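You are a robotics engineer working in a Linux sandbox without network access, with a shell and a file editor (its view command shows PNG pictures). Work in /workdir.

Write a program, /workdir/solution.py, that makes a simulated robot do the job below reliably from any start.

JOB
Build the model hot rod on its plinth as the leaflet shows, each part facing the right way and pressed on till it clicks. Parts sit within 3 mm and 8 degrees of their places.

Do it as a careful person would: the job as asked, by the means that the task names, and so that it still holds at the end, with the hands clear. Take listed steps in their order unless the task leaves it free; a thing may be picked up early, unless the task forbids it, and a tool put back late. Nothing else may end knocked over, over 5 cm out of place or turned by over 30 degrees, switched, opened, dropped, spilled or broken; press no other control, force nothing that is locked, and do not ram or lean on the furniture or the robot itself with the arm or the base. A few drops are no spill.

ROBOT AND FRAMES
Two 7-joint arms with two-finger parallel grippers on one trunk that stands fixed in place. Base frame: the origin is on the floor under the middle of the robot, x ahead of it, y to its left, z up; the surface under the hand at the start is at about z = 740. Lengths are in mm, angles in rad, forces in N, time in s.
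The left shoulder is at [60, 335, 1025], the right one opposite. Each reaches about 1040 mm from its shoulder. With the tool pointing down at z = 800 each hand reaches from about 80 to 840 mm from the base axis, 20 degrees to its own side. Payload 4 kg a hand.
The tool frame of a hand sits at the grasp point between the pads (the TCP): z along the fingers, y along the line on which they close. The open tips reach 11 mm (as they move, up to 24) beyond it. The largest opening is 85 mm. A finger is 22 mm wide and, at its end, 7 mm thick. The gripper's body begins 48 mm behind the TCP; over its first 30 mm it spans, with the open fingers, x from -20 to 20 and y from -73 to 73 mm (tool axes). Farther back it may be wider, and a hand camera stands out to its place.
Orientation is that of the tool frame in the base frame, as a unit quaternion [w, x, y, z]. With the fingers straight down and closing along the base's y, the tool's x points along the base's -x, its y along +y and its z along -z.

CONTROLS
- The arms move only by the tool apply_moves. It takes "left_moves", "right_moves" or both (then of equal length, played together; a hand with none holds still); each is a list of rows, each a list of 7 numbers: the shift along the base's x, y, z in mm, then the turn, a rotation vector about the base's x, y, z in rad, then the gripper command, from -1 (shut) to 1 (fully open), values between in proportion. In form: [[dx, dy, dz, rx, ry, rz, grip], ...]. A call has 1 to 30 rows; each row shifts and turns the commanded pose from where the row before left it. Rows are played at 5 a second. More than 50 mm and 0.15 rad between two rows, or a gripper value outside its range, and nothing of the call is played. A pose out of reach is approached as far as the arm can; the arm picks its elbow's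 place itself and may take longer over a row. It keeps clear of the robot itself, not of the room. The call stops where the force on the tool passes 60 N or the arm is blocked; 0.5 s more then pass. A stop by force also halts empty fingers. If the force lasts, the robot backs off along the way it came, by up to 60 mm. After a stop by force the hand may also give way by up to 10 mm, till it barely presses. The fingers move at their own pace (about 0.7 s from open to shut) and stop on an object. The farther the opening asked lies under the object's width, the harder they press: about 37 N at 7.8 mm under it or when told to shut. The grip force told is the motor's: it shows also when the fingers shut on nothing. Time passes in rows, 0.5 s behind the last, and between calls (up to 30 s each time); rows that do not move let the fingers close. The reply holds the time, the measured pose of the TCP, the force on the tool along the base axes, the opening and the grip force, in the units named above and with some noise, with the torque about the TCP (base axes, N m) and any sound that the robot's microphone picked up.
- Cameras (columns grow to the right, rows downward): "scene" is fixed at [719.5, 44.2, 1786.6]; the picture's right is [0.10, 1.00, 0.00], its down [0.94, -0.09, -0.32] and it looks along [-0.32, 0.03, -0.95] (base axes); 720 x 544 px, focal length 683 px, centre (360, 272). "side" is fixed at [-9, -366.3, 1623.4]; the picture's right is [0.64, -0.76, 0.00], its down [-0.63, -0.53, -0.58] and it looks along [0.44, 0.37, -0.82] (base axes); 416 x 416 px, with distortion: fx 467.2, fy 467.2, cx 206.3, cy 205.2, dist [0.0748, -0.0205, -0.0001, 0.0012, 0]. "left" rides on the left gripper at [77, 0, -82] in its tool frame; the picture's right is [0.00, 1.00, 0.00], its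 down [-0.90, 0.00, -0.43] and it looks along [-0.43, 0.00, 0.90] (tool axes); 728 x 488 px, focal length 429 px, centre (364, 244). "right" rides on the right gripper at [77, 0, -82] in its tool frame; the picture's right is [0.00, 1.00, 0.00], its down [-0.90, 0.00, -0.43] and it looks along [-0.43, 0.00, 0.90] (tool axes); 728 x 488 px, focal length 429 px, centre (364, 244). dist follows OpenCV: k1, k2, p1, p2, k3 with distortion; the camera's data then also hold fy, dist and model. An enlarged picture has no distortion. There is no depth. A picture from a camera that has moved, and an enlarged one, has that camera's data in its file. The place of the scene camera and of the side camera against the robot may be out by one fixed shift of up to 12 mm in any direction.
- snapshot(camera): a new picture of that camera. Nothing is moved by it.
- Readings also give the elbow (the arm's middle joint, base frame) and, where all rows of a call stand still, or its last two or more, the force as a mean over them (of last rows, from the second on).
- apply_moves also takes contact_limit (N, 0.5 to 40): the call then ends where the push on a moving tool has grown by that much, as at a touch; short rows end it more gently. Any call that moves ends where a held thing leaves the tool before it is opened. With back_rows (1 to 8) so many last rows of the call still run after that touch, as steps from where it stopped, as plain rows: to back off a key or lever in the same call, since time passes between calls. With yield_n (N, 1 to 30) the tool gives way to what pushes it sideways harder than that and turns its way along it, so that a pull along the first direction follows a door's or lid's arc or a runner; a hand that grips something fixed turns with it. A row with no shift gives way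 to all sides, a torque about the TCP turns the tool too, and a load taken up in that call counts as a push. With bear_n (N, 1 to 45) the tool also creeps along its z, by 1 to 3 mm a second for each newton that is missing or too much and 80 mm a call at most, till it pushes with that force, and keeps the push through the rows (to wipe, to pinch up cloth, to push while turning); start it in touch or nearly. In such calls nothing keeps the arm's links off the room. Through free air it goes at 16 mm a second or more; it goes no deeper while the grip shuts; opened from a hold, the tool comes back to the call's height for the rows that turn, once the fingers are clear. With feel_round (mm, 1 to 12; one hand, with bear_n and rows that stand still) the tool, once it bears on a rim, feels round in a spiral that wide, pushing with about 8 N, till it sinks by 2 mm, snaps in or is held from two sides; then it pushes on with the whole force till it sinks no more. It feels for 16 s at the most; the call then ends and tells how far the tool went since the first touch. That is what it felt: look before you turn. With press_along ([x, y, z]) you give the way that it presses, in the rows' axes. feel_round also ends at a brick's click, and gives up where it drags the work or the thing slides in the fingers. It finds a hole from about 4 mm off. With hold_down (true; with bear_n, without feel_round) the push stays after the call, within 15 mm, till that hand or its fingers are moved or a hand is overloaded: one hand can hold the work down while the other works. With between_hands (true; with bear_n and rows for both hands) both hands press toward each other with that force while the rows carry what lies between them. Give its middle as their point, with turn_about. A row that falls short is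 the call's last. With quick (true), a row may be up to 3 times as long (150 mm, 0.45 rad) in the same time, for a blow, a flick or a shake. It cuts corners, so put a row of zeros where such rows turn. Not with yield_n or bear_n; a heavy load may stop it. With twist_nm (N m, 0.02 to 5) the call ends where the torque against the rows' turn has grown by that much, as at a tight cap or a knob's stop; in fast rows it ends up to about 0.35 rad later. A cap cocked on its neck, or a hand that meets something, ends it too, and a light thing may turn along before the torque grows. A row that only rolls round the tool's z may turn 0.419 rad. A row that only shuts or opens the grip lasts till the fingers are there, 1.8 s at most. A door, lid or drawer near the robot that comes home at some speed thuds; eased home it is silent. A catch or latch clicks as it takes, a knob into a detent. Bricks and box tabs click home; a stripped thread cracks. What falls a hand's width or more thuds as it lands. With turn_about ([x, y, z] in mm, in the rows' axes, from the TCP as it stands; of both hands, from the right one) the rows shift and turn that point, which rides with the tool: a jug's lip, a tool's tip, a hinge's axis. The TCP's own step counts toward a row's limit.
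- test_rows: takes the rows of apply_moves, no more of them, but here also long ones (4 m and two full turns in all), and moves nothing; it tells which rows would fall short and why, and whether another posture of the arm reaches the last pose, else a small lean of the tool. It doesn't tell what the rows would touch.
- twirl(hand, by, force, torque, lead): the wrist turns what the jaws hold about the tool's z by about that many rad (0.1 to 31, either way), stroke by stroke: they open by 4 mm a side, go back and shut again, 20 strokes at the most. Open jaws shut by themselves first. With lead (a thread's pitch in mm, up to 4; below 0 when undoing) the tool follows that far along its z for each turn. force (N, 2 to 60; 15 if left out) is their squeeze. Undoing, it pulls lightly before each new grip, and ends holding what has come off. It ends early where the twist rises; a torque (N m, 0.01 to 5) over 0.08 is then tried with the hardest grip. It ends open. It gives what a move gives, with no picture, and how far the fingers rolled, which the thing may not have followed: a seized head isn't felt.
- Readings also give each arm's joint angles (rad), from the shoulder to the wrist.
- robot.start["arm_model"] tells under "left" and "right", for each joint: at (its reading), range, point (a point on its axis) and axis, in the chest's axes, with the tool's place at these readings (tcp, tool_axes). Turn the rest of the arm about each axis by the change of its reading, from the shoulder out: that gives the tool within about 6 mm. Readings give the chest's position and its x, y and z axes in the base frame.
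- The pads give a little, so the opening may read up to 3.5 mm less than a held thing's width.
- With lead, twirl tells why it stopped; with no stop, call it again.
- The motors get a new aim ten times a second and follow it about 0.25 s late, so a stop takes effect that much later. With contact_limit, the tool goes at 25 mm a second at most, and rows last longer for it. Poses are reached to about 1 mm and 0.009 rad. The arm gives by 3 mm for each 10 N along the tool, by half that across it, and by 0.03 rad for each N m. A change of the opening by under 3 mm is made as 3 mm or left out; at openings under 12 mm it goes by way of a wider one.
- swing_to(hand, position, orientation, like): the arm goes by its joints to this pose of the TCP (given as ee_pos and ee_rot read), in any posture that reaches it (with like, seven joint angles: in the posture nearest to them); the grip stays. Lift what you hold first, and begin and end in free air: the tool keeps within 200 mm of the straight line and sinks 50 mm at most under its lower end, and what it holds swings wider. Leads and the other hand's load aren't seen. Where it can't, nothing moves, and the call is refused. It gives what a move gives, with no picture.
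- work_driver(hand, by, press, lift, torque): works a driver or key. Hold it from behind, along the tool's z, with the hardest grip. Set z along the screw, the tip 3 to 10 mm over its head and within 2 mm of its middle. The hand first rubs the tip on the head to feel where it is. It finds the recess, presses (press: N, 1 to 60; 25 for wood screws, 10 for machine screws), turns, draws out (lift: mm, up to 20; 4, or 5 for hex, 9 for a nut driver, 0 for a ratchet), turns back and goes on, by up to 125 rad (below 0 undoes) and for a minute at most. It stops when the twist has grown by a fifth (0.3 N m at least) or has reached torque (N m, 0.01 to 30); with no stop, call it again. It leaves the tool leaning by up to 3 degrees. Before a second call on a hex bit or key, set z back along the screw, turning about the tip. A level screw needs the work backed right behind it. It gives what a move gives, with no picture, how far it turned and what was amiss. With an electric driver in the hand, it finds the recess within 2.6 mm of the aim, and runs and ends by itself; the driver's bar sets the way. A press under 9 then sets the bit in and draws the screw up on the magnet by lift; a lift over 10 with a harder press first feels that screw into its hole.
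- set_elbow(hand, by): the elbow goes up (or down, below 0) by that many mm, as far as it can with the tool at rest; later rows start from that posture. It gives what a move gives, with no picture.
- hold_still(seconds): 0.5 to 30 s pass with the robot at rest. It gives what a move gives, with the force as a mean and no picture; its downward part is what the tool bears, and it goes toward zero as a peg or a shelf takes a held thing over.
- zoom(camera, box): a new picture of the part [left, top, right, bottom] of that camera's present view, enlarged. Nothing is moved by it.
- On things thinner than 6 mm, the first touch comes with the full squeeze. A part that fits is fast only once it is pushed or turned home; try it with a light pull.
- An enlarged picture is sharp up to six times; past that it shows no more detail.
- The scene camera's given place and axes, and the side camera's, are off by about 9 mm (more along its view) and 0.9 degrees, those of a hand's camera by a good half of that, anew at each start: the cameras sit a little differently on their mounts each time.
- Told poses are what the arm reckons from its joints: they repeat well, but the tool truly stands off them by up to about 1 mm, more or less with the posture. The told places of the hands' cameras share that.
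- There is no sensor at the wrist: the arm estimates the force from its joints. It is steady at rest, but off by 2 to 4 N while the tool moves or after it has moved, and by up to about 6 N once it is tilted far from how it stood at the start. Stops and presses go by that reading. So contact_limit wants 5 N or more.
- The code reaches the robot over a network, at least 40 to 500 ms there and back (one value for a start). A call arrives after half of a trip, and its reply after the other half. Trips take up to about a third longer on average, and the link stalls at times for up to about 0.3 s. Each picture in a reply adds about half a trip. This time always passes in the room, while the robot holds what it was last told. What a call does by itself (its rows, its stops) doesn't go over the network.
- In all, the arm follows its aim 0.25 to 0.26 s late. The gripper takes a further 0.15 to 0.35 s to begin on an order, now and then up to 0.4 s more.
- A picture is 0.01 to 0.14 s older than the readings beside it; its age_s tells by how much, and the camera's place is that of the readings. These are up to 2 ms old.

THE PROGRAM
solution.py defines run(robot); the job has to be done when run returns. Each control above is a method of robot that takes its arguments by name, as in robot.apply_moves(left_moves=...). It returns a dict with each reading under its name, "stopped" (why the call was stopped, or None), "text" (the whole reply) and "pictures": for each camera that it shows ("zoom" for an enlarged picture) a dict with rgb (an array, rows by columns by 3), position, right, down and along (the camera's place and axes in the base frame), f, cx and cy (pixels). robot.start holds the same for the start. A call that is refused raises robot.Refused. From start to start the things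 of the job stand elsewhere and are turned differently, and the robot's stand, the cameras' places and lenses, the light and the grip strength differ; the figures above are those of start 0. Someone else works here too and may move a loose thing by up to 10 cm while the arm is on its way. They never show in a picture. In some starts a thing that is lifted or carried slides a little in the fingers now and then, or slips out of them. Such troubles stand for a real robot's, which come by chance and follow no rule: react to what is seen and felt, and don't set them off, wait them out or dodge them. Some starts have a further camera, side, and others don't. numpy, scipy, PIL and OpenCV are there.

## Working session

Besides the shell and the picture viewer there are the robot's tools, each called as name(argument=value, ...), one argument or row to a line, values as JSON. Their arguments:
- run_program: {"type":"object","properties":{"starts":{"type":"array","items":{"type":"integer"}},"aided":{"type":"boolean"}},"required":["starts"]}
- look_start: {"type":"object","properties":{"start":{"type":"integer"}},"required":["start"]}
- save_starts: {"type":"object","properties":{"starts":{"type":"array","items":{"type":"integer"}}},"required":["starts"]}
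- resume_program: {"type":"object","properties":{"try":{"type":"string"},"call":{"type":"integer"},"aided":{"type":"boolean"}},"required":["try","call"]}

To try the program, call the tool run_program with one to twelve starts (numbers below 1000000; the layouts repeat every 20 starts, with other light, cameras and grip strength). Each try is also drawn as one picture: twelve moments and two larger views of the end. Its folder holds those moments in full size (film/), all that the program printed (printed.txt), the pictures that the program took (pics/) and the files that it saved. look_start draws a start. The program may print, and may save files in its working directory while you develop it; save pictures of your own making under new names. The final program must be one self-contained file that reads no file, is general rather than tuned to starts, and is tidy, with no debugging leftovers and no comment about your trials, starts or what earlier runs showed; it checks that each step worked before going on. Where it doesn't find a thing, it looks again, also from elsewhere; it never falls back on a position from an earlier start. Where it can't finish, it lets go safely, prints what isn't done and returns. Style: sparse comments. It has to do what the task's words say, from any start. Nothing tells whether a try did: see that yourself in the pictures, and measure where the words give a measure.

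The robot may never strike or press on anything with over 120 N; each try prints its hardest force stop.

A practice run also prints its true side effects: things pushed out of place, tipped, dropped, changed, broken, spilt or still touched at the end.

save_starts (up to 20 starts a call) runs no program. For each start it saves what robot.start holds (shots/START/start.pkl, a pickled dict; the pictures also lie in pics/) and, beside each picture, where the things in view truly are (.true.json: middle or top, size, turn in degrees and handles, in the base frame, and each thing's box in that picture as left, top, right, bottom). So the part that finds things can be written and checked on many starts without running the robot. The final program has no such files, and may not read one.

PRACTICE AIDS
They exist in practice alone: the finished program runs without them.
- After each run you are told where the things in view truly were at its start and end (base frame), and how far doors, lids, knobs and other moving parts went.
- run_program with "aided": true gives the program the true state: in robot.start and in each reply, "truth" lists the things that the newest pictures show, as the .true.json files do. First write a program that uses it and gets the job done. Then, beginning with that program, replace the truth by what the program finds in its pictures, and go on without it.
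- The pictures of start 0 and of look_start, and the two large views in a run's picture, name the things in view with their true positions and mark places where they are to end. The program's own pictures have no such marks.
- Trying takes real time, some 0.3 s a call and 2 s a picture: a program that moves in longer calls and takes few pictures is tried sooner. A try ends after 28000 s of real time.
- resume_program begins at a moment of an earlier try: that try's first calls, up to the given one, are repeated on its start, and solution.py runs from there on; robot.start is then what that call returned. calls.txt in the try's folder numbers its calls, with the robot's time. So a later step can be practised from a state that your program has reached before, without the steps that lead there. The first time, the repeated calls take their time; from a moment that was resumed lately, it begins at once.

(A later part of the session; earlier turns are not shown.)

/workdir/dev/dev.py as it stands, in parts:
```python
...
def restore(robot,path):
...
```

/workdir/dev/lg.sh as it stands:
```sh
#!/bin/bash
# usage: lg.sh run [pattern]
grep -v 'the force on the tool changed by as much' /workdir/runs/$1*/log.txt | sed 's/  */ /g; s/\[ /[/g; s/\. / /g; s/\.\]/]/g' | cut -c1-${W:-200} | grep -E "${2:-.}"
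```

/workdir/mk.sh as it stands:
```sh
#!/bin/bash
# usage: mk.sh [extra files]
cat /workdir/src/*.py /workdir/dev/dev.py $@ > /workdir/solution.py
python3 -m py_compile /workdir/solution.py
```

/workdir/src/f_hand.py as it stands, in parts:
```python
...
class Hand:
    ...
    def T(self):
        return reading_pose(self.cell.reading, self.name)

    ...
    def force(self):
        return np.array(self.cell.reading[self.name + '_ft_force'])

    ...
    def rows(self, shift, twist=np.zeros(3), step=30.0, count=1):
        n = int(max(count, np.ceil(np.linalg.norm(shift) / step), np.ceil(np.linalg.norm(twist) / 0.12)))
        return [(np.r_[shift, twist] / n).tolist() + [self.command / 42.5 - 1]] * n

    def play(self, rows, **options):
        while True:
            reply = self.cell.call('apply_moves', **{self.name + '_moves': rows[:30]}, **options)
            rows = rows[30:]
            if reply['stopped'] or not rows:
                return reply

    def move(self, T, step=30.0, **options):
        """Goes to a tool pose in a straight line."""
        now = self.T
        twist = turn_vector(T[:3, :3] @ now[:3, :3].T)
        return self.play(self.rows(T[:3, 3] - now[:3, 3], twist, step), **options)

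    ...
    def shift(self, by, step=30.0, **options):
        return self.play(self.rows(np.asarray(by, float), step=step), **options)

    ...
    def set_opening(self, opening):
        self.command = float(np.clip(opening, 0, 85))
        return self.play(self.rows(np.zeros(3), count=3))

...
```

```bash
cd /workdir && W=170 dev/lg.sh 015 | grep -v " plan " | head -150
```

```text
365 t606 r156 v2 examine engine block 0.79 (1.79 0.02) (402 400 343 281 244 163)
370 t616 r160 v2 grip 0.00 39.49 27.10 [-0.2 0.8 0.6]
371 t617 r161 v2 TROUBLE the engine block is not in the grip
382 t628 r166 v4 examine engine block -0.18 (15.38 2.07) (-59 -71 -80 -91 -97 -138)
382 t628 r166 v4 TROUBLE the engine block is not where it was
409 t677 r188 v8 found engine block [513.3 284.8 749 ][3 -3 -134]
416 t688 r192 v10 examine engine block 0.79 (0.76 0.06) (403 361 352 332 259 240)
421 t697 r195 v10 grip 42.40 39.49 37.60 [1.2 -0.9 1.2]
427 t707 r200 v11 hold (0.44 0.54) 0.54 [-0.74 1.01 0.87] [1.11 0.91 1 ]
428 t707 r201 v12 car 0.54 [-1.31 2.52 -0.14] [-0.01 0.09 -0.01]
432 t712 r204 v13 hold (0.54 0.54) 0.54 [-0.13 0.54 -0.34] [0.42 -0.04 0.41]
433 t712 r204 v14 car 0.58 [0.13 0.21 0.39] [-0.02 0.03 0.03]
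436 t716 r206 v14 off [0.09 0.88 0.23] [1 0.5 1.5] room 8.49 tilt 1.67
438 t720 r208 v14 fed 4.13 [-0.7 0.8 4.1] [0.8 0.2 1.8]
439 t737 r219 v14 FELT [1.9 2.28 0.43] [4.1 -3.1 7.4] 0.197, 1.984, 0.014, 1.229, -1.122]
right_elbow: [30.1, -327.9, 1445.0]
left joints allow a turn about the tool's z of: [5.934, -1.92]
the left tool went since the first touch: [2.4, 1.8, -3.6]
chest position: [0.0, -0.3, 1024.9]
chest axes: [[1.0, 0.0, 0.0], [0.0, 1.0, 0.0001], [0.0, -0.0001, 1.0]]
443 t741 r222 v14 ! apply_moves None snap
443 t742 r222 v14 press [8.7 12.3 16.2 17.6] [1.5 -2.4 19.1] [0.1 -0.4 -1.5] 42.00
449 t749 r225 v15 MOUNTED engine block True 0.77 [-1.5 1.9 -0.8][0 -1 0]
449 t749 r225 v15 == checkpoint m5
457 t766 r233 v17 examine exhaust 0.67 (2.29 0.02) (160 141 137 128 114 110)
462 t778 r237 v17 grip 31.20 31.10 37.00 [-0.6 -0.9 -2.6]
470 t791 r243 v18 hold (0.44 0.57) 0.57 [0.09 -0.26 -1.12] [-0.1 -1.78 -0.55]
473 t800 r247 v18 fed 2.23 [-0.43 -0.92 2.23] [2.1 -0.6 2.5]
488 t823 r256 v20 examine exhaust 0.68 (1.35 0.01) (275 274 108 95 60 48)
493 t832 r259 v20 grip 31.20 31.10 36.70 [-0.3 -1.2 0.5]
499 t842 r264 v21 hold (0.40 0.55) 0.55 [-1.32 0.17 -0.16] [0.17 -0.56 -0.17]
500 t842 r264 v22 car 0.59 [-2.49 1 -0.3 ] [0.02 -0.22 -0.13]
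504 t849 r267 v23 hold (0.59 0.56) 0.59 [-0.1 -0.01 -0.07] [0.04 0.04 0.01]
505 t849 r268 v24 car 0.58 [0.17 -0.34 0.52] [0 0.12 -0.01]
508 t852 r269 v24 off [0.05 0.49 -0.62] [0.5 0.9 0.7] room 4.70 tilt 0.62
509 t855 r270 v24 fed 1.08 [0.05 -0.21 1.08] [1.1 0.6 4.3]
513 t858 r273 v24 ! apply_moves None snap
513 t860 r273 v24 press [7.4 11.5 15.4 19.5] [-4.6 2.6 20.2] [-0.3 0.1 -1 ] 31.20
519 t867 r277 v25 MOUNTED exhaust True 0.91 [-0.2 0.1 0 ][0 0 -0]
519 t867 r277 v25 == checkpoint m6
527 t876 r281 v27 examine exhaust 0.72 (2.94 0.07) (292 97 95 77 71 34)
532 t886 r284 v27 grip 31.20 31.10 36.80 [0.2 -0.2 0.8]
538 t898 r291 v28 hold (0.36 0.53) 0.53 [1.38 -0.04 0.46] [0.09 -0.22 0.26]
539 t898 r292 v29 car 0.57 [-0.26 1.22 -0.18] [0.1 0.06 0.01]
543 t905 r295 v30 hold (0.57 0.55) 0.57 [-0.02 0.15 -0.02] [0.06 0.02 0.07]
544 t905 r296 v31 car 0.57 [0.43 0.12 0.14] [-0.06 -0.06 -0.01]
547 t908 r297 v31 off [0.08 0.32 0.83] [1.1 -0.8 0.4] room 3.34 tilt 0.34
549 t912 r299 v31 fed 0.33 [-0.12 -0.09 0.33] [0.8 -0.5 4.3]
554 t918 r303 v31 ! apply_moves None snap
554 t919 r303 v31 press [7.4 10.9 14.4 17.9 20 ] [-4.2 2.6 20.4] [0.2 -0.1 -1.2] 31.20
557 t922 r305 v31 ! apply_moves None pop
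561 t927 r307 v32 MOUNTED exhaust True 0.85 [0.2 0.1 0.2][0 0 -0]
561 t927 r307 v32 == checkpoint m7
561 t927 r309 v32 noway the blower is out of reach
572 t949 r317 v34 examine blower 1.01 (4.56 0.02) (220 168 149 133 126 95)
577 t962 r321 v34 grip 15.20 14.70 36.80 [0.9 0.9 -0.7]
590 t986 r335 v35 hold (0.42 0.63) 0.63 [4.6 -0.3 2 ] [0.2 12 -0 ]
594 t991 r338 v36 hold (0.64 0.68) 0.68 [0.01 -0.38 -0.65] [-0.04 -0.04 -0.1 ]
597 t1000 r342 v36 fed 3.88 [-0 -0.3 3.9] [1 0.3 -1.3]
609 t1023 r351 v38 examine blower 0.75 (8.37 0.09) (258 228 97 94 79 45)
614 t1034 r354 v38 grip 20.00 19.80 36.60 [0.6 -0.6 0.4]
620 t1049 r364 v39 hold (0.44 0.69) 0.69 [-0.13 -0.48 1.4 ] [0.31 0.79 -0.49]
623 t1058 r369 v39 fed 1.80 [-0.25 0.44 1.8 ] [0.9 1.1 1.3]
638 t1081 r378 v41 examine blower 0.80 (0.88 0.02) (272 249 205 165 117 111)
645 t1097 r384 v43 examine blower 0.76 (1.42 0.00) (259 239 184 162 145 106)
650 t1106 r387 v43 grip 20.00 19.80 37.30 [1.7 0.3 -0.8]
656 t1118 r393 v44 hold (0.50 0.66) 0.66 [-0.49 -0.82 1.75] [-0.25 -0.82 -0.4 ]
657 t1118 r394 v45 car 0.47 [0.1 -1.83 0.18] [-0.04 -0.02 0.12]
661 t1124 r398 v46 hold (0.72 0.71) 0.72 [-0.15 -0.2 -0.12] [-0.1 0.01 0.22]
662 t1124 r398 v47 car 0.50 [-0.31 0.12 -0.23] [0.02 0.02 0.08]
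665 t1127 r400 v47 off [0.63 -0.67 0.45] [0.3 -1.1 -1 ] room 6.42 tilt 0.89
667 t1131 r402 v47 fed 3.85 [0.7 -0.3 3.9] [2.5 -2.1 0.4]
668 t1131 r407 v47 ! apply_moves stopped in row 3 (right hand): it sank and bears again, or is held from two sides; the commanded pose is now the measured one 
668 t1140 r407 v47 FELT [1.33 1.42 -1.25] [1.4 0.8 -1.6] [3.665, -2.618]
the right tool went since the first touch: [0.9, 0.4, 0.3]
chest position: [0.0, -0.2, 1024.9]
chest axes: [[1.0, 0.0, 0.0], [0.0, 1.0, 0.0], [0.0, 0.0, 1.0]]
stopped in row 3 (right hand): it sank and bears again, or is held from two sides; the commanded pose is now the measured one
674 t1146 r412 v47 ! apply_moves None snap
674 t1148 r412 v47 press [1.8 4.5 7.2 9.9 12.8 13.5] [-2.9 -4.1 12.5] [-0.1 0.1 -1.4] 20.00
681 t1156 r416 v48 MOUNTED blower True 0.91 [0.4 1 -0.3][-1 0 -1]
681 t1156 r416 v48 == checkpoint m8
693 t1181 r428 v50 examine air scoop 0.82 (2.96 0.01) (140 140 84 83 81 75)
698 t1192 r431 v50 grip 28.00 28.10 36.70 [3.7 -0.2 2.6]
705 t1208 r439 v51 hold (0.27 0.47) 0.47 [0.2 -0.13 0.68] [-0.04 -0.53 -0.23]
706 t1208 r440 v52 car 0.54 [0.48 2.71 -0.56] [0.01 -0.05 -0.46]
710 t1213 r443 v53 hold (0.57 0.56) 0.57 [-0.11 -0.06 -0.09] [0.03 0.05 -0.11]
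711 t1213 r443 v54 car 0.54 [0.22 0.15 -0.07] [-0.02 -0.03 0.01]
714 t1216 r445 v54 off [0.11 0.16 -0.65] [-0.7 -1.2 -0.1] room 1.80 tilt 21.84
715 t1218 r446 v54 fed 6.05 [0.1 -0 6 ] [-0.9 -2 0.1]
716 t1218 r451 v54 ! apply_moves stopped in row 3 (left hand): it sank and bears again, or is held from two sides; the commanded pose is now the measured one 
716 t1224 r451 v54 FELT [0.81 -1.54 1.25] [-0.8 -1.3 -0.4] [3.84, -3.142]
the left tool went since the first touch: [0.7, -1.5, -4.7]
chest position: [0.0, -0.2, 1024.9]
chest axes: [[1.0, 0.0, 0.0], [0.0, 1.0, 0.0], [0.0, 0.0, 1.0]]
stopped in row 3 (left hand): it sank and bears again, or is held from two sides; the commanded pose is now the measured one
721 t1229 r455 v54 ! apply_moves None snap
721 t1230 r455 v54 press [2.4 6 9.3 12.8 15.2] [-3.9 0.9 15.1] [0.2 -0.3 -1.6] 28.00
728 t1239 r459 v55 MOUNTED air scoop True 0.86 [0.9 -0.2 0.3][0 -0 -0]
728 t1239 r459 v55 == checkpoint m9
736 t1251 r466 v57 examine headlamp bar 0.69 (0.82 0.01) (168 167 165 88 85 75)
741 t1261 r469 v57 grip 12.00 11.60 36.50 [0.7 -0.2 0 ]
747 t1267 r474 v58 hold (0.46 0.58) 0.58 [-0.1 -0.48 -0.65] [-0.08 0.28 0.07]
750 t1276 r479 v58 fed 2.61 [0.14 0.1 2.61] [-0.4 -0.7 2.4]
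761 t1288 r485 v60 examine headlamp bar 0.71 (1.26 0.01) (175 175 175 175 113 73)
766 t1298 r488 v60 grip 12.00 11.60 37.20 [-0.8 -0.2 0.7]
771 t1302 r491 v61 hold (0.64 0.64) 0.64 [-0.1 -0.08 -0.06] [0.03 0.15 -0.01]
774 t1312 r496 v61 fed 2.10 [0.18 -0.05 2.1 ] [1.4 0.3 1.8]
785 t1323 r502 v63 examine headlamp bar 0.71 (1.05 0.00) (172 172 172 117 81 79)
790 t1333 r506 v63 grip 12.00 11.60 36.60 [0.7 -0.8 0.8]
795 t1337 r509 v64 hold (0.66 0.64) 0.66 [0.22 -0.01 0.14] [0.06 -0.2 0.05]
798 t1347 r514 v64 fed 2.79 [0.54 -0.3 2.79] [0.8 0.2 1.6]
809 t1358 r520 v66 examine headlamp bar 0.70 (0.87 0.01) (173 172 172 171 116 91)
814 t1368 r523 v66 grip 12.00 11.60 36.70 [1.8 -0.1 0.8]
819 t1372 r527 v67 hold (0.46 0.58) 0.58 [0.7 -0.52 0.12] [-0.15 -0.03 0.14]
822 t1381 r532 v67 fed 3.70 [0.7 0.3 3.7] [0.9 0.8 1.7]
833 t1393 r538 v69 examine headlamp bar 0.72 (0.66 0.01) (175 175 175 175 113 73)
838 t1402 r541 v69 grip 12.00 11.60 36.90 [0.5 -0.3 2 ]
843 t1407 r544 v70 hold (0.51 0.58) 0.58 [0.36 -0.61 -0.49] [-0.1 0.82 0.14]
846 t1416 r549 v70 fed 2.91 [1.08 0.48 2.91] [-0.3 -0.4 1 ]
857 t1428 r555 v72 examine headlamp bar 0.68 (0.22 0.01) (167 167 167 167 167 113)
862 t1437 r559 v72 grip 12.00 11.60 36.80 [0.8 -0.9 0 ]
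867 t1441 r562 v73 hold (0.67 0.64) 0.67 [-0.06 -0.07 -0.04] [0.01 0.03 -0.05]
870 t1451 r567 v73 fed 1.90 [0.21 -0.45 1.9 ] [1.8 -1.1 -0.3]
881 t1463 r573 v75 examine headlamp bar 0.66 (0.91 0.01) (162 162 162 161 107 70)
886 t1472 r577 v75 grip 12.00 11.60 36.40 [-0.4 -1.8 0.6]
891 t1477 r580 v76 hold (0.41 0.53) 0.53 [0.32 -0.67 -0.57] [-0.11 -0.11 -0.47]
894 t1486 r585 v76 fed 3.06 [0.1 0.3 3.1] [0 -0.5 1.5]
905 t1498 r591 v78 examine headlamp bar 0.72 (1.06 0.01) (177 177 176 176 120 65)
910 t1507 r595 v78 grip 12.00 11.60 36.50 [0.3 0.6 0 ]
915 t1512 r598 v79 hold (0.65 0.63) 0.65 [-0.09 -0.04 -0.05] [0.05 0.13 -0.07]
918 t1521 r602 v79 fed 2.44 [0.6 -0.29 2.44] [-1.1 -1.1 1.1]
929 t1532 r608 v81 examine headlamp bar 0.70 (1.08 0.01) (172 172 172 121 88 58)
934 t1542 r611 v81 grip 12.00 11.60 36.80 [1.1 -0.5 1.6]
939 t1546 r615 v82 hold (0.57 0.62) 0.62 [0.31 -0.4 -0.64] [-0.1 0.7 0.11]
942 t1556 r620 v82 fed 3.29 [0.9 0.6 3.3] [-0.3 0.5 0.5]
953 t1568 r626 v84 examine headlamp bar 0.70 (0.45 0.01) (172 171 171 171 107 81)
958 t1577 r629 v84 grip 12.00 11.60 36.60 [-0.6 0.7 1.3]
963 t1581 r632 v85 hold (0.38 0.51) 0.51 [-0.44 0.47 -0.19] [0.11 -1.47 0.37]
966 t1591 r637 v85 fed 2.65 [0.18 -0.17 2.65] [1.6 -1.2 1 ]
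977 t1602 r643 v87 examine headlamp bar 0.72 (1.39 0.00) (176 176 175 175 119 100)
982 t1612 r646 v87 grip 12.00 11.60 36.80 [-0.9 -1 0.2]
987 t1617 r649 v88 hold (0.67 0.66) 0.67 [-0.11 0.05 -0.05] [0.03 0.07 -0.15]
990 t1626 r654 v88 fed 3.19 [0.3 -0.1 3.2] [0.9 1.8 0.6]
1001 t1638 r660 v90 examine headlamp bar 0.71 (1.17 0.00) (173 173 173 111 71 48)
1006 t1647 r663 v90 grip 12.00 11.60 36.40 [0.3 -0.6 -1.7]
1011 t1651 r666 v91 hold (0.64 0.65) 0.65 [-0.38 0.18 -0.24] [0.02 -0.26 -0.01]
1014 t1661 r671 v91 fed 2.72 [0.18 0.19 2.72] [1.1 0.2 1.8]
1025 t1672 r677 v93 examine headlamp bar 0.72 (1.42 0.01) (176 176 176 176 115 54)
1030 t1682 r681 v93 grip 12.00 11.60 36.90 [0.4 -0.1 -0.1]
```

```bash
cd /workdir && W=170 dev/lg.sh 015 " plan " | sed -n 5,22p; sed -n 552,559p runs/015_start0/calls.txt; cat > /tmp/x.py <<'EOF'
def run(robot):
    c=restore(robot,'/workdir/runs/015_start0/state_m6.pkl'); h=c.hands['left']; h.command=0
    print(h.force,h.T[:3,3],c.reading['left_ft_torque'])
    for k in range(7):
        r=h.shift(2*Z,step=2.0); print(k,h.force,h.T[:3,3],r['left_ft_torque'],r.get('heard'))
        if r.get('heard'): print(r['text'][-600:])
    r=h.set_opening(39); print(h.force,h.T[:3,3],r['left_ft_torque'],r.get('heard'))
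    if r.get('heard'): print(r['text'][-600:])
EOF
./mk.sh /tmp/x.py
```

```text
416 t688 r193 v10 plan engine block left 2.97 up [-0.02 0 1 ] tilt 0.95 w 39.49 room 12.00 None
449 t749 r226 v15 plan exhaust left 18.88 up [-0.02 -0.98 -0.21] tilt 49.55 w 31.10 room 2.76 [0 0 1]
457 t766 r233 v17 plan exhaust left 18.97 up [-0 -0.98 -0.22] tilt 50.14 w 31.10 room 2.43 [0 0 1]
477 t806 r249 v18 plan exhaust left 4.52 up [0 0 1] tilt 0.00 w 31.10 room 12.00 None
488 t823 r256 v20 plan exhaust left 4.13 up [0 0.01 1 ] tilt 0.32 w 31.10 room 12.00 None
519 t867 r277 v25 plan exhaust left 4.47 up [-0.07 0.04 1 ] tilt 4.37 w 31.10 room 12.00 None
527 t876 r281 v27 plan exhaust left 4.39 up [-0 0.01 1 ] tilt 0.40 w 31.10 room 12.00 None
561 t927 r309 v32 plan blower left 18.66 up [0.01 1 0.02] tilt 21.43 w 38.90 room 8.07 [0 0 1]
563 t935 r311 v32 plan blower right 23.27 up [0.01 1 0.02] tilt 45.51 w 14.70 room 8.96 [-1 0 0]
572 t949 r317 v34 plan blower right 22.73 up [-0 1 0] tilt 44.97 w 14.70 room 12.00 [-1 0 0]
601 t1006 r345 v36 plan blower right 15.14 up [-1 0 0] tilt 30.00 w 19.80 room 12.00 [0 0 1]
609 t1023 r351 v38 plan blower right 14.60 up [-1 -0.01 0.01] tilt 29.23 w 19.80 room 12.00 [0 0 1]
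627 t1063 r371 v39 plan blower right 6.03 up [0 0 1] tilt 0.00 w 19.80 room 12.00 None
638 t1081 r378 v41 plan blower right 5.67 up [-0.01 0.02 1 ] tilt 1.36 w 19.80 room 12.00 None
645 t1097 r384 v43 plan blower right 5.62 up [-0.01 0.02 1 ] tilt 1.27 w 19.80 room 12.00 None
683 t1164 r421 v48 plan air scoop left 16.71 up [-0.3 0.96 0.01] tilt 68.06 w 28.10 room 12.00 None
693 t1181 r428 v50 plan air scoop left 15.46 up [-0.3 0.96 -0 ] tilt 68.67 w 28.10 room 12.00 None
728 t1239 r460 v55 plan headlamp bar left 23.27 up [1 0.01 -0 ] tilt 0.42 w 11.60 room 12.00 [1 -0 -0]
552 916.3 s apply_moves
553 917.5 s apply_moves
554 918.8 s apply_moves
555 920.6 s apply_moves
556 921.5 s apply_moves
557 923.2 s apply_moves
558 924.6 s apply_moves
559 925.8 s apply_moves
```

resume_program(
  try="015_start0",
  call=554,
)

```text
start 0: the program ran to its end; ended at 927 s after 8 calls; force stops 0; side effects: none; picture: runs/016_start0/film.png
truly, at the start (base frame, mm): chassis plinth middle [520.0, 70.0, 767.0], turned -90.0 degrees; narrow wheel middle [339.0, 421.0, 768.0], turned -87.0 degrees; narrow wheel middle [344.0, 331.0, 768.0], turned -87.0 degrees; wide wheel middle [361.0, -154.0, 773.0], turned -96.0 degrees; wide wheel middle [352.0, -244.0, 773.0], turned -96.0 degrees; engine block middle [435.0, 259.0, 766.0], turned -139.0 degrees; ribbed blower middle [642.0, 350.0, 750.0], turned 82.0 degrees; air scoop middle [445.0, 495.0, 751.0], turned -164.0 degrees; radiator middle [604.0, 292.0, 754.0], turned -126.0 degrees; headlamp bar middle [438.0, 370.0, 754.0], turned 88.0 degrees; exhaust stack middle [522.0, 415.0, 765.0], turned 90.0 degrees; exhaust stack middle [567.0, 408.0, 755.0], turned -1.0 degrees; car body middle [438.0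, -210.0, 766.0], turned 43.0 degrees; bucket seat middle [567.0, -323.0, 759.0], turned -173.0 degrees; bucket seat middle [400.0, -278.0, 755.0], turned -12.0 degrees; steering column middle [431.0, -326.0, 754.0], turned -89.0 degrees
truly, at the end (base frame, mm): chassis plinth middle [523.0, 73.0, 767.0], turned -90.0 degrees; narrow wheel middle [481.0, 161.0, 777.0], turned -90.0 degrees; narrow wheel middle [565.0, 161.0, 777.0], turned -90.0 degrees; wide wheel middle [478.0, -3.0, 782.0], turned -90.0 degrees; wide wheel middle [567.0, -3.0, 782.0], turned -90.0 degrees; engine block middle [523.0, 117.0, 806.0], turned -90.0 degrees; ribbed blower middle [642.0, 350.0, 750.0], turned 82.0 degrees; air scoop middle [445.0, 495.0, 751.0], turned -164.0 degrees; radiator middle [604.0, 292.0, 754.0], turned -125.0 degrees; headlamp bar middle [438.0, 370.0, 754.0], turned 88.0 degrees; exhaust stack middle [556.0, 121.0, 805.0], turned -90.0 degrees; exhaust stack middle [489.0, 121.0, 805.0], turned 90.0 degrees; car body middle [438.0, -210.0, 766.0], turned 43.0 degrees; bucket seat middle [567.0, -323.0, 759.0], turned -173.0 degrees; bucket seat middle [400.0, -278.0, 755.0], turned -12.0 degrees; steering column middle [431.0, -326.0, 754.0], turned -89.0 degrees
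[-4.2  2.6 20.4] [559.  120.9 824.9] [-0.21, 0.37, -0.1]
0 [-3.7  2.  18.6] [559.  120.9 824.9] [-0.19, 0.35, -0.1] None
1 [-2.9  1.3 15.1] [559.  120.9 824.9] [-0.19, 0.28, -0.11] None
2 [-1.8  0.8 11.7] [559.  120.9 824.9] [-0.23, 0.25, -0.11] None
3 [-1.   0.2  8.4] [559.  120.9 824.9] [-0.22, 0.18, -0.1] None
4 [ 0.1 -0.4  4.8] [559.  120.9 824.9] [-0.25, 0.15, -0.1] None
5 [ 1.  -0.9  1.2] [559.  120.9 824.9] [-0.26, 0.09, -0.1] None
6 [ 1.2 -0.7 -3.7] [558.6 121.1 825. ] [-0.21, 0.09, -0.02] None
[ 1.4 -0.5  1.2] [559.  120.9 825. ] [-0.17, 0.1, 0.05] None
```

```bash
cd /workdir && cat > /tmp/x.py <<'EOF'
def run(robot):
    c=restore(robot,'/workdir/runs/015_start0/state_m6.pkl'); h=c.hands['left']; h.command=0
    print(h.force,h.T[:3,3],c.reading['left_ft_torque'],c.reading.get('heard'))
    r=h.set_opening(39.2); print(h.force,h.T[:3,3],r['left_ft_torque'],r.get('heard'))
    if r.get('heard'): print([l for l in r['text'].split('\n') if 'pop' in l])
    r=h.set_opening(0); print(h.force,h.T[:3,3],r['left_ft_torque'],r.get('heard'))
    for k in range(7):
        r=h.shift(-2*Z,step=1.0); print(k,h.force,h.T[:3,3],r['left_ft_torque'],r.get('heard'))
EOF
./mk.sh /tmp/x.py
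```

```text
(no output)
```

resume_program(
  try="015_start0",
  call=556,
)

```text
start 0: the program ran to its end; ended at 932 s after 9 calls; force stops 0; side effects: rod pipes near is still touched; picture: runs/017_start0/film.png
truly, at the start (base frame, mm): chassis plinth middle [520.0, 70.0, 767.0], turned -90.0 degrees; narrow wheel middle [339.0, 421.0, 768.0], turned -87.0 degrees; narrow wheel middle [344.0, 331.0, 768.0], turned -87.0 degrees; wide wheel middle [361.0, -154.0, 773.0], turned -96.0 degrees; wide wheel middle [352.0, -244.0, 773.0], turned -96.0 degrees; engine block middle [435.0, 259.0, 766.0], turned -139.0 degrees; ribbed blower middle [642.0, 350.0, 750.0], turned 82.0 degrees; air scoop middle [445.0, 495.0, 751.0], turned -164.0 degrees; radiator middle [604.0, 292.0, 754.0], turned -126.0 degrees; headlamp bar middle [438.0, 370.0, 754.0], turned 88.0 degrees; exhaust stack middle [522.0, 415.0, 765.0], turned 90.0 degrees; exhaust stack middle [567.0, 408.0, 755.0], turned -1.0 degrees; car body middle [438.0, -210.0, 766.0], turned 43.0 degrees; bucket seat middle [567.0, -323.0, 759.0], turned -173.0 degrees; bucket seat middle [400.0, -278.0, 755.0], turned -12.0 degrees; steering column middle [431.0, -326.0, 754.0], turned -89.0 degrees
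truly, at the end (base frame, mm): chassis plinth middle [523.0, 73.0, 767.0], turned -90.0 degrees; narrow wheel middle [481.0, 161.0, 777.0], turned -90.0 degrees; narrow wheel middle [565.0, 161.0, 777.0], turned -90.0 degrees; wide wheel middle [478.0, -3.0, 782.0], turned -90.0 degrees; wide wheel middle [567.0, -3.0, 782.0], turned -90.0 degrees; engine block middle [523.0, 117.0, 806.0], turned -91.0 degrees; ribbed blower middle [642.0, 350.0, 750.0], turned 82.0 degrees; air scoop middle [445.0, 495.0, 751.0], turned -164.0 degrees; radiator middle [604.0, 292.0, 754.0], turned -125.0 degrees; headlamp bar middle [438.0, 370.0, 754.0], turned 88.0 degrees; exhaust stack middle [557.0, 120.0, 805.0], turned -90.0 degrees; exhaust stack middle [489.0, 121.0, 805.0], turned 90.0 degrees; car body middle [438.0, -210.0, 766.0], turned 43.0 degrees; bucket seat middle [567.0, -323.0, 759.0], turned -173.0 degrees; bucket seat middle [400.0, -278.0, 755.0], turned -12.0 degrees; steering column middle [431.0, -326.0, 754.0], turned -89.0 degrees
[ 1.7 -1.2 -0.7] [559.  120.9 824.9] [-0.27, 0.07, -0.09] None
[ 0.6 -0.4  0.5] [559.  121.  826.3] [0.05, -0.03, -0.09] pop
['heard: pop']
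[ 0.4 -0.3  0.6] [559.  121.  826.4] [0.03, -0.07, -0.09] None
0 [-0.1  0.   4.3] [559.1 120.9 826.3] [0.06, 0.0, -0.1] None
1 [-1.2  0.7  7.7] [559.2 120.9 826.2] [0.06, 0.05, -0.09] None
2 [-2.2  1.2 11.2] [559.2 120.8 826.2] [0.1, 0.1, -0.08] None
3 [-3.1  1.8 14.7] [559.2 120.7 826.1] [0.12, 0.15, -0.07] None
4 [-4.1  2.4 18.2] [559.2 120.7 826.1] [0.14, 0.18, -0.06] None
5 [-3.6  3.6 19.3] [559.1 120.7 824.8] [-0.06, 0.26, -0.14] snap
6 [-5.   4.2 23.4] [559.1 120.7 824.9] [-0.08, 0.35, -0.1] None
```

```bash
cd /workdir && cat > /tmp/x.py <<'EOF'
def run(robot):
    c=restore(robot,'/workdir/runs/015_start0/state_m6.pkl'); h=c.hands['left']; h.command=0
    tq=lambda: np.array(c.reading['left_ft_torque'])
    def show(t): print(t,h.force,h.T[:3,3],tq(),c.reading.get('heard'))
    show('0')
    for k in range(3):
        h.play(h.rows((h.force-8*Z)/1.9*0.8,0.03*tq(),step=2.0)); show('relax')
    for k in range(8):
        h.play(h.rows(np.zeros(3),0.005*X)); show('twist x')
        if c.reading.get('heard'): break
    for k in range(3):
        h.play(h.rows((h.force-24*Z)/1.9*0.8,0.03*tq(),step=2.0)); show('press')
    for k in range(2):
        h.play(h.rows((h.force-8*Z)/1.9*0.8,0.03*tq(),step=2.0)); show('relax')
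    for k in range(8):
        h.play(h.rows(np.zeros(3),0.008*Z)); show('twist z')
        if c.reading.get('heard'): break
EOF
./mk.sh /tmp/x.py
```

```text
(no output)
```

resume_program(
  try="015_start0",
  call=554,
)

```text
start 0: the program ran to its end; ended at 942 s after 24 calls; force stops 0; side effects: rod pipes near is still touched; picture: runs/018_start0/film.png
truly, at the start (base frame, mm): chassis plinth middle [520.0, 70.0, 767.0], turned -90.0 degrees; narrow wheel middle [339.0, 421.0, 768.0], turned -87.0 degrees; narrow wheel middle [344.0, 331.0, 768.0], turned -87.0 degrees; wide wheel middle [361.0, -154.0, 773.0], turned -96.0 degrees; wide wheel middle [352.0, -244.0, 773.0], turned -96.0 degrees; engine block middle [435.0, 259.0, 766.0], turned -139.0 degrees; ribbed blower middle [642.0, 350.0, 750.0], turned 82.0 degrees; air scoop middle [445.0, 495.0, 751.0], turned -164.0 degrees; radiator middle [604.0, 292.0, 754.0], turned -126.0 degrees; headlamp bar middle [438.0, 370.0, 754.0], turned 88.0 degrees; exhaust stack middle [522.0, 415.0, 765.0], turned 90.0 degrees; exhaust stack middle [567.0, 408.0, 755.0], turned -1.0 degrees; car body middle [438.0, -210.0, 766.0], turned 43.0 degrees; bucket seat middle [567.0, -323.0, 759.0], turned -173.0 degrees; bucket seat middle [400.0, -278.0, 755.0], turned -12.0 degrees; steering column middle [431.0, -326.0, 754.0], turned -89.0 degrees
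truly, at the end (base frame, mm): chassis plinth middle [523.0, 73.0, 767.0], turned -90.0 degrees; narrow wheel middle [481.0, 161.0, 777.0], turned -90.0 degrees; narrow wheel middle [565.0, 161.0, 777.0], turned -90.0 degrees; wide wheel middle [478.0, -3.0, 782.0], turned -90.0 degrees; wide wheel middle [567.0, -3.0, 782.0], turned -90.0 degrees; engine block middle [523.0, 117.0, 806.0], turned -90.0 degrees; ribbed blower middle [642.0, 350.0, 750.0], turned 82.0 degrees; air scoop middle [445.0, 495.0, 751.0], turned -164.0 degrees; radiator middle [604.0, 292.0, 754.0], turned -125.0 degrees; headlamp bar middle [438.0, 370.0, 754.0], turned 88.0 degrees; exhaust stack middle [556.0, 121.0, 805.0], turned -90.0 degrees; exhaust stack middle [489.0, 121.0, 805.0], turned 90.0 degrees; car body middle [438.0, -210.0, 766.0], turned 43.0 degrees; bucket seat middle [567.0, -323.0, 759.0], turned -173.0 degrees; bucket seat middle [400.0, -278.0, 755.0], turned -12.0 degrees; steering column middle [431.0, -326.0, 754.0], turned -89.0 degrees
0 [-4.2  2.6 20.4] [559.  120.9 824.9] [-0.21  0.37 -0.1 ] snap
relax [ 1.6 -1.1 10.7] [559.1 121.  824.9] [-0.02  0.22 -0.04] None
relax [ 2.8 -0.1  9.1] [559.2 121.1 824.8] [-0.03  0.35 -0.15] None
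relax [ 0.6 -1.   8.3] [559.5 121.2 824.8] [-0.07  0.08 -0.02] None
twist x [ 0.7 -1.1  9.4] [559.5 121.2 824.9] [-0.14  0.28 -0.05] None
twist x [ 0.  -0.4  9.7] [559.4 121.1 824.9] [-0.29  0.28 -0.09] None
twist x [ 1.1 -0.6  8.5] [559.5 121.  824.9] [-0.38  0.39  0.09] None
twist x [-0.1 -0.3  9. ] [559.5 120.9 824.8] [-0.42  0.38 -0.15] None
twist x [ 0.  -0.3  8.7] [559.4 120.9 824.8] [-0.4   0.39 -0.18] None
twist x [0.3 0.  7.4] [559.5 120.7 824.7] [-0.49  0.27 -0.11] None
twist x [0.5 0.  7.6] [559.5 120.5 824.8] [-0.51  0.39 -0.01] None
twist x [0.6 0.4 7.8] [559.4 120.5 824.8] [-0.59  0.34 -0.2 ] None
press [-3.5  1.1 18.8] [559.7 120.6 824.6] [-0.3   0.3   0.11] None
press [-2.9  1.9 21.9] [559.9 120.8 824.5] [-0.07  0.23 -0.06] None
press [ 0.8 -0.9 21.3] [559.9 120.8 824.4] [0.04 0.36 0.06] None
relax [ 3.4 -1.  11.4] [560.4 121.1 824.3] [ 0.1  -0.03  0.07] None
relax [-0.1 -0.1 10.9] [560.5 121.  824.3] [-0.1   0.04  0.13] None
twist z [ 0.5  0.4 10.5] [560.6 121.1 824.3] [-0.08  0.07 -0.06] None
twist z [ 0.1 -0.2 10.4] [560.6 121.1 824.3] [-0.13  0.07 -0.16] None
twist z [ 0.3 -0.7 10.5] [560.6 121.2 824.3] [ 0.06  0.2  -0.18] None
twist z [ 0.6 -0.5 11. ] [560.7 121.2 824.2] [ 0.08  0.12 -0.21] None
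twist z [ 0.6 -0.3 10.8] [560.7 121.2 824.2] [ 0.05  0.12 -0.2 ] None
twist z [ 0.4 -1.1 10.7] [560.8 121.2 824.1] [ 0.24  0.05 -0.31] None
twist z [ 0.8 -1.5  9.5] [560.8 121.3 824. ] [ 0.27  0.02 -0.4 ] None
twist z [ 0.7 -1.5 10. ] [560.8 121.3 824. ] [ 0.26  0.03 -0.51] None
```

```bash
cd /workdir && cat > /tmp/x.py <<'EOF'
def run(robot):
    c=restore(robot,'/workdir/runs/015_start0/state_m6.pkl'); h=c.hands['left']; h.command=0
    tq=lambda: np.array(c.reading['left_ft_torque'])
    rng=np.random.default_rng(0); home=h.T; popped=False
    np.set_printoptions(precision=2,suppress=True)
    h.shift(7*Z); h.set_opening(39.2)
    for k in range(18):
        level=(-3,2,8)[k%3]
        if k%3==0: d=np.r_[rng.normal(size=2)*1.2,0]; w=rng.normal(size=3)*0.008
        h.move(home); h.move(home); heard=[h.set_opening(0).get('heard')]
        heard.append(h.play(h.rows(d-13*Z,w,step=1.5)).get('heard'))
        for _ in range(2): heard.append(h.shift((h.force[2]-level)/1.9*Z,step=2.0).get('heard'))
        f,t,z=h.force,tq(),h.T[2,3]
        heard.append(h.set_opening(39.2).get('heard'))
        print(level,f,t,round(h.T[2,3]-z,1),[x for x in heard])
EOF
./mk.sh /tmp/x.py
```

```text
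(no output)
```

resume_program(
  try="015_start0",
  call=554,
)

```text
start 0: the program ran to its end; ended at 1111 s after 128 calls; force stops 0; side effects: none; picture: runs/019_start0/film.png
truly, at the start (base frame, mm): chassis plinth middle [520.0, 70.0, 767.0], turned -90.0 degrees; narrow wheel middle [339.0, 421.0, 768.0], turned -87.0 degrees; narrow wheel middle [344.0, 331.0, 768.0], turned -87.0 degrees; wide wheel middle [361.0, -154.0, 773.0], turned -96.0 degrees; wide wheel middle [352.0, -244.0, 773.0], turned -96.0 degrees; engine block middle [435.0, 259.0, 766.0], turned -139.0 degrees; ribbed blower middle [642.0, 350.0, 750.0], turned 82.0 degrees; air scoop middle [445.0, 495.0, 751.0], turned -164.0 degrees; radiator middle [604.0, 292.0, 754.0], turned -126.0 degrees; headlamp bar middle [438.0, 370.0, 754.0], turned 88.0 degrees; exhaust stack middle [522.0, 415.0, 765.0], turned 90.0 degrees; exhaust stack middle [567.0, 408.0, 755.0], turned -1.0 degrees; car body middle [438.0, -210.0, 766.0], turned 43.0 degrees; bucket seat middle [567.0, -323.0, 759.0], turned -173.0 degrees; bucket seat middle [400.0, -278.0, 755.0], turned -12.0 degrees; steering column middle [431.0, -326.0, 754.0], turned -89.0 degrees
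truly, at the end (base frame, mm): chassis plinth middle [521.0, 72.0, 767.0], turned -90.0 degrees; narrow wheel middle [479.0, 160.0, 777.0], turned -90.0 degrees; narrow wheel middle [563.0, 160.0, 777.0], turned -90.0 degrees; wide wheel middle [477.0, -4.0, 782.0], turned -90.0 degrees; wide wheel middle [565.0, -4.0, 782.0], turned -90.0 degrees; engine block middle [521.0, 117.0, 806.0], turned -90.0 degrees; ribbed blower middle [642.0, 350.0, 750.0], turned 82.0 degrees; air scoop middle [445.0, 495.0, 751.0], turned -164.0 degrees; radiator middle [604.0, 292.0, 754.0], turned -125.0 degrees; headlamp bar middle [438.0, 370.0, 754.0], turned 88.0 degrees; exhaust stack middle [555.0, 120.0, 805.0], turned -90.0 degrees; exhaust stack middle [488.0, 120.0, 805.0], turned 90.0 degrees; car body middle [438.0, -210.0, 766.0], turned 43.0 degrees; bucket seat middle [567.0, -323.0, 759.0], turned -173.0 degrees; bucket seat middle [400.0, -278.0, 755.0], turned -12.0 degrees; steering column middle [431.0, -326.0, 754.0], turned -89.0 degrees
-3 [ 0.5 -2.  -4.7] [-0.18  0.21  0.06] 0.0 [None, None, None, None, None]
2 [-0.7  2.7  2.4] [ 0.03 -0.07 -0.07] -0.3 [None, None, None, None, None]
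8 [-3.5  3.3  9.1] [-0.07 -0.14  0.33] 0.0 [None, None, None, None, None]
-3 [ 0.3 -2.3 -3.1] [ 0.17 -0.03  0.07] 1.0 [None, None, None, None, None]
2 [-1.3  1.2  3.4] [-0.09  0.16  0.07] 0.1 [None, None, None, None, None]
8 [ 0.  -0.8  7.6] [-0.13  0.22  0.27] 0.0 [None, None, None, None, None]
-3 [ 0.3  1.  -4.1] [0.06 0.   0.  ] 0.0 [None, None, None, None, None]
2 [ 3.3 -2.2  1.6] [-0.14  0.18  0.05] -0.1 [None, None, None, None, None]
8 [-0.1 -3.4  8.7] [ 0.15 -0.01  0.11] 0.0 [None, None, None, None, None]
-3 [ 1.1  1.  -3.9] [ 0.1  -0.12  0.07] 0.0 [None, None, None, None, None]
2 [ 2.8 -1.3  1.8] [-0.22  0.14  0.12] -1.0 [None, None, None, None, None]
8 [ 0.3 -1.1  8.7] [-0.04  0.32  0.02] 0.0 [None, None, None, None, None]
-3 [-0.3 -1.6 -0.8] [-0.28  0.11  0.02] 1.9 [None, None, None, None, None]
2 [ 0.2 -0.1  3.2] [0.02 0.25 0.04] 0.0 [None, None, None, None, None]
8 [-1.4  3.8  9.1] [-0.52  0.14 -0.15] 0.0 [None, None, None, None, None]
-3 [ 0.6  0.7 -5. ] [ 0.04  0.08 -0.16] 0.0 [None, None, None, None, None]
2 [-1.9  0.7  2.2] [ 0.18 -0.11  0.1 ] -2.0 [None, None, None, None, None]
8 [-2.5  0.   7.7] [ 0.05  0.16 -0.09] 0.0 [None, None, None, None, None]
```

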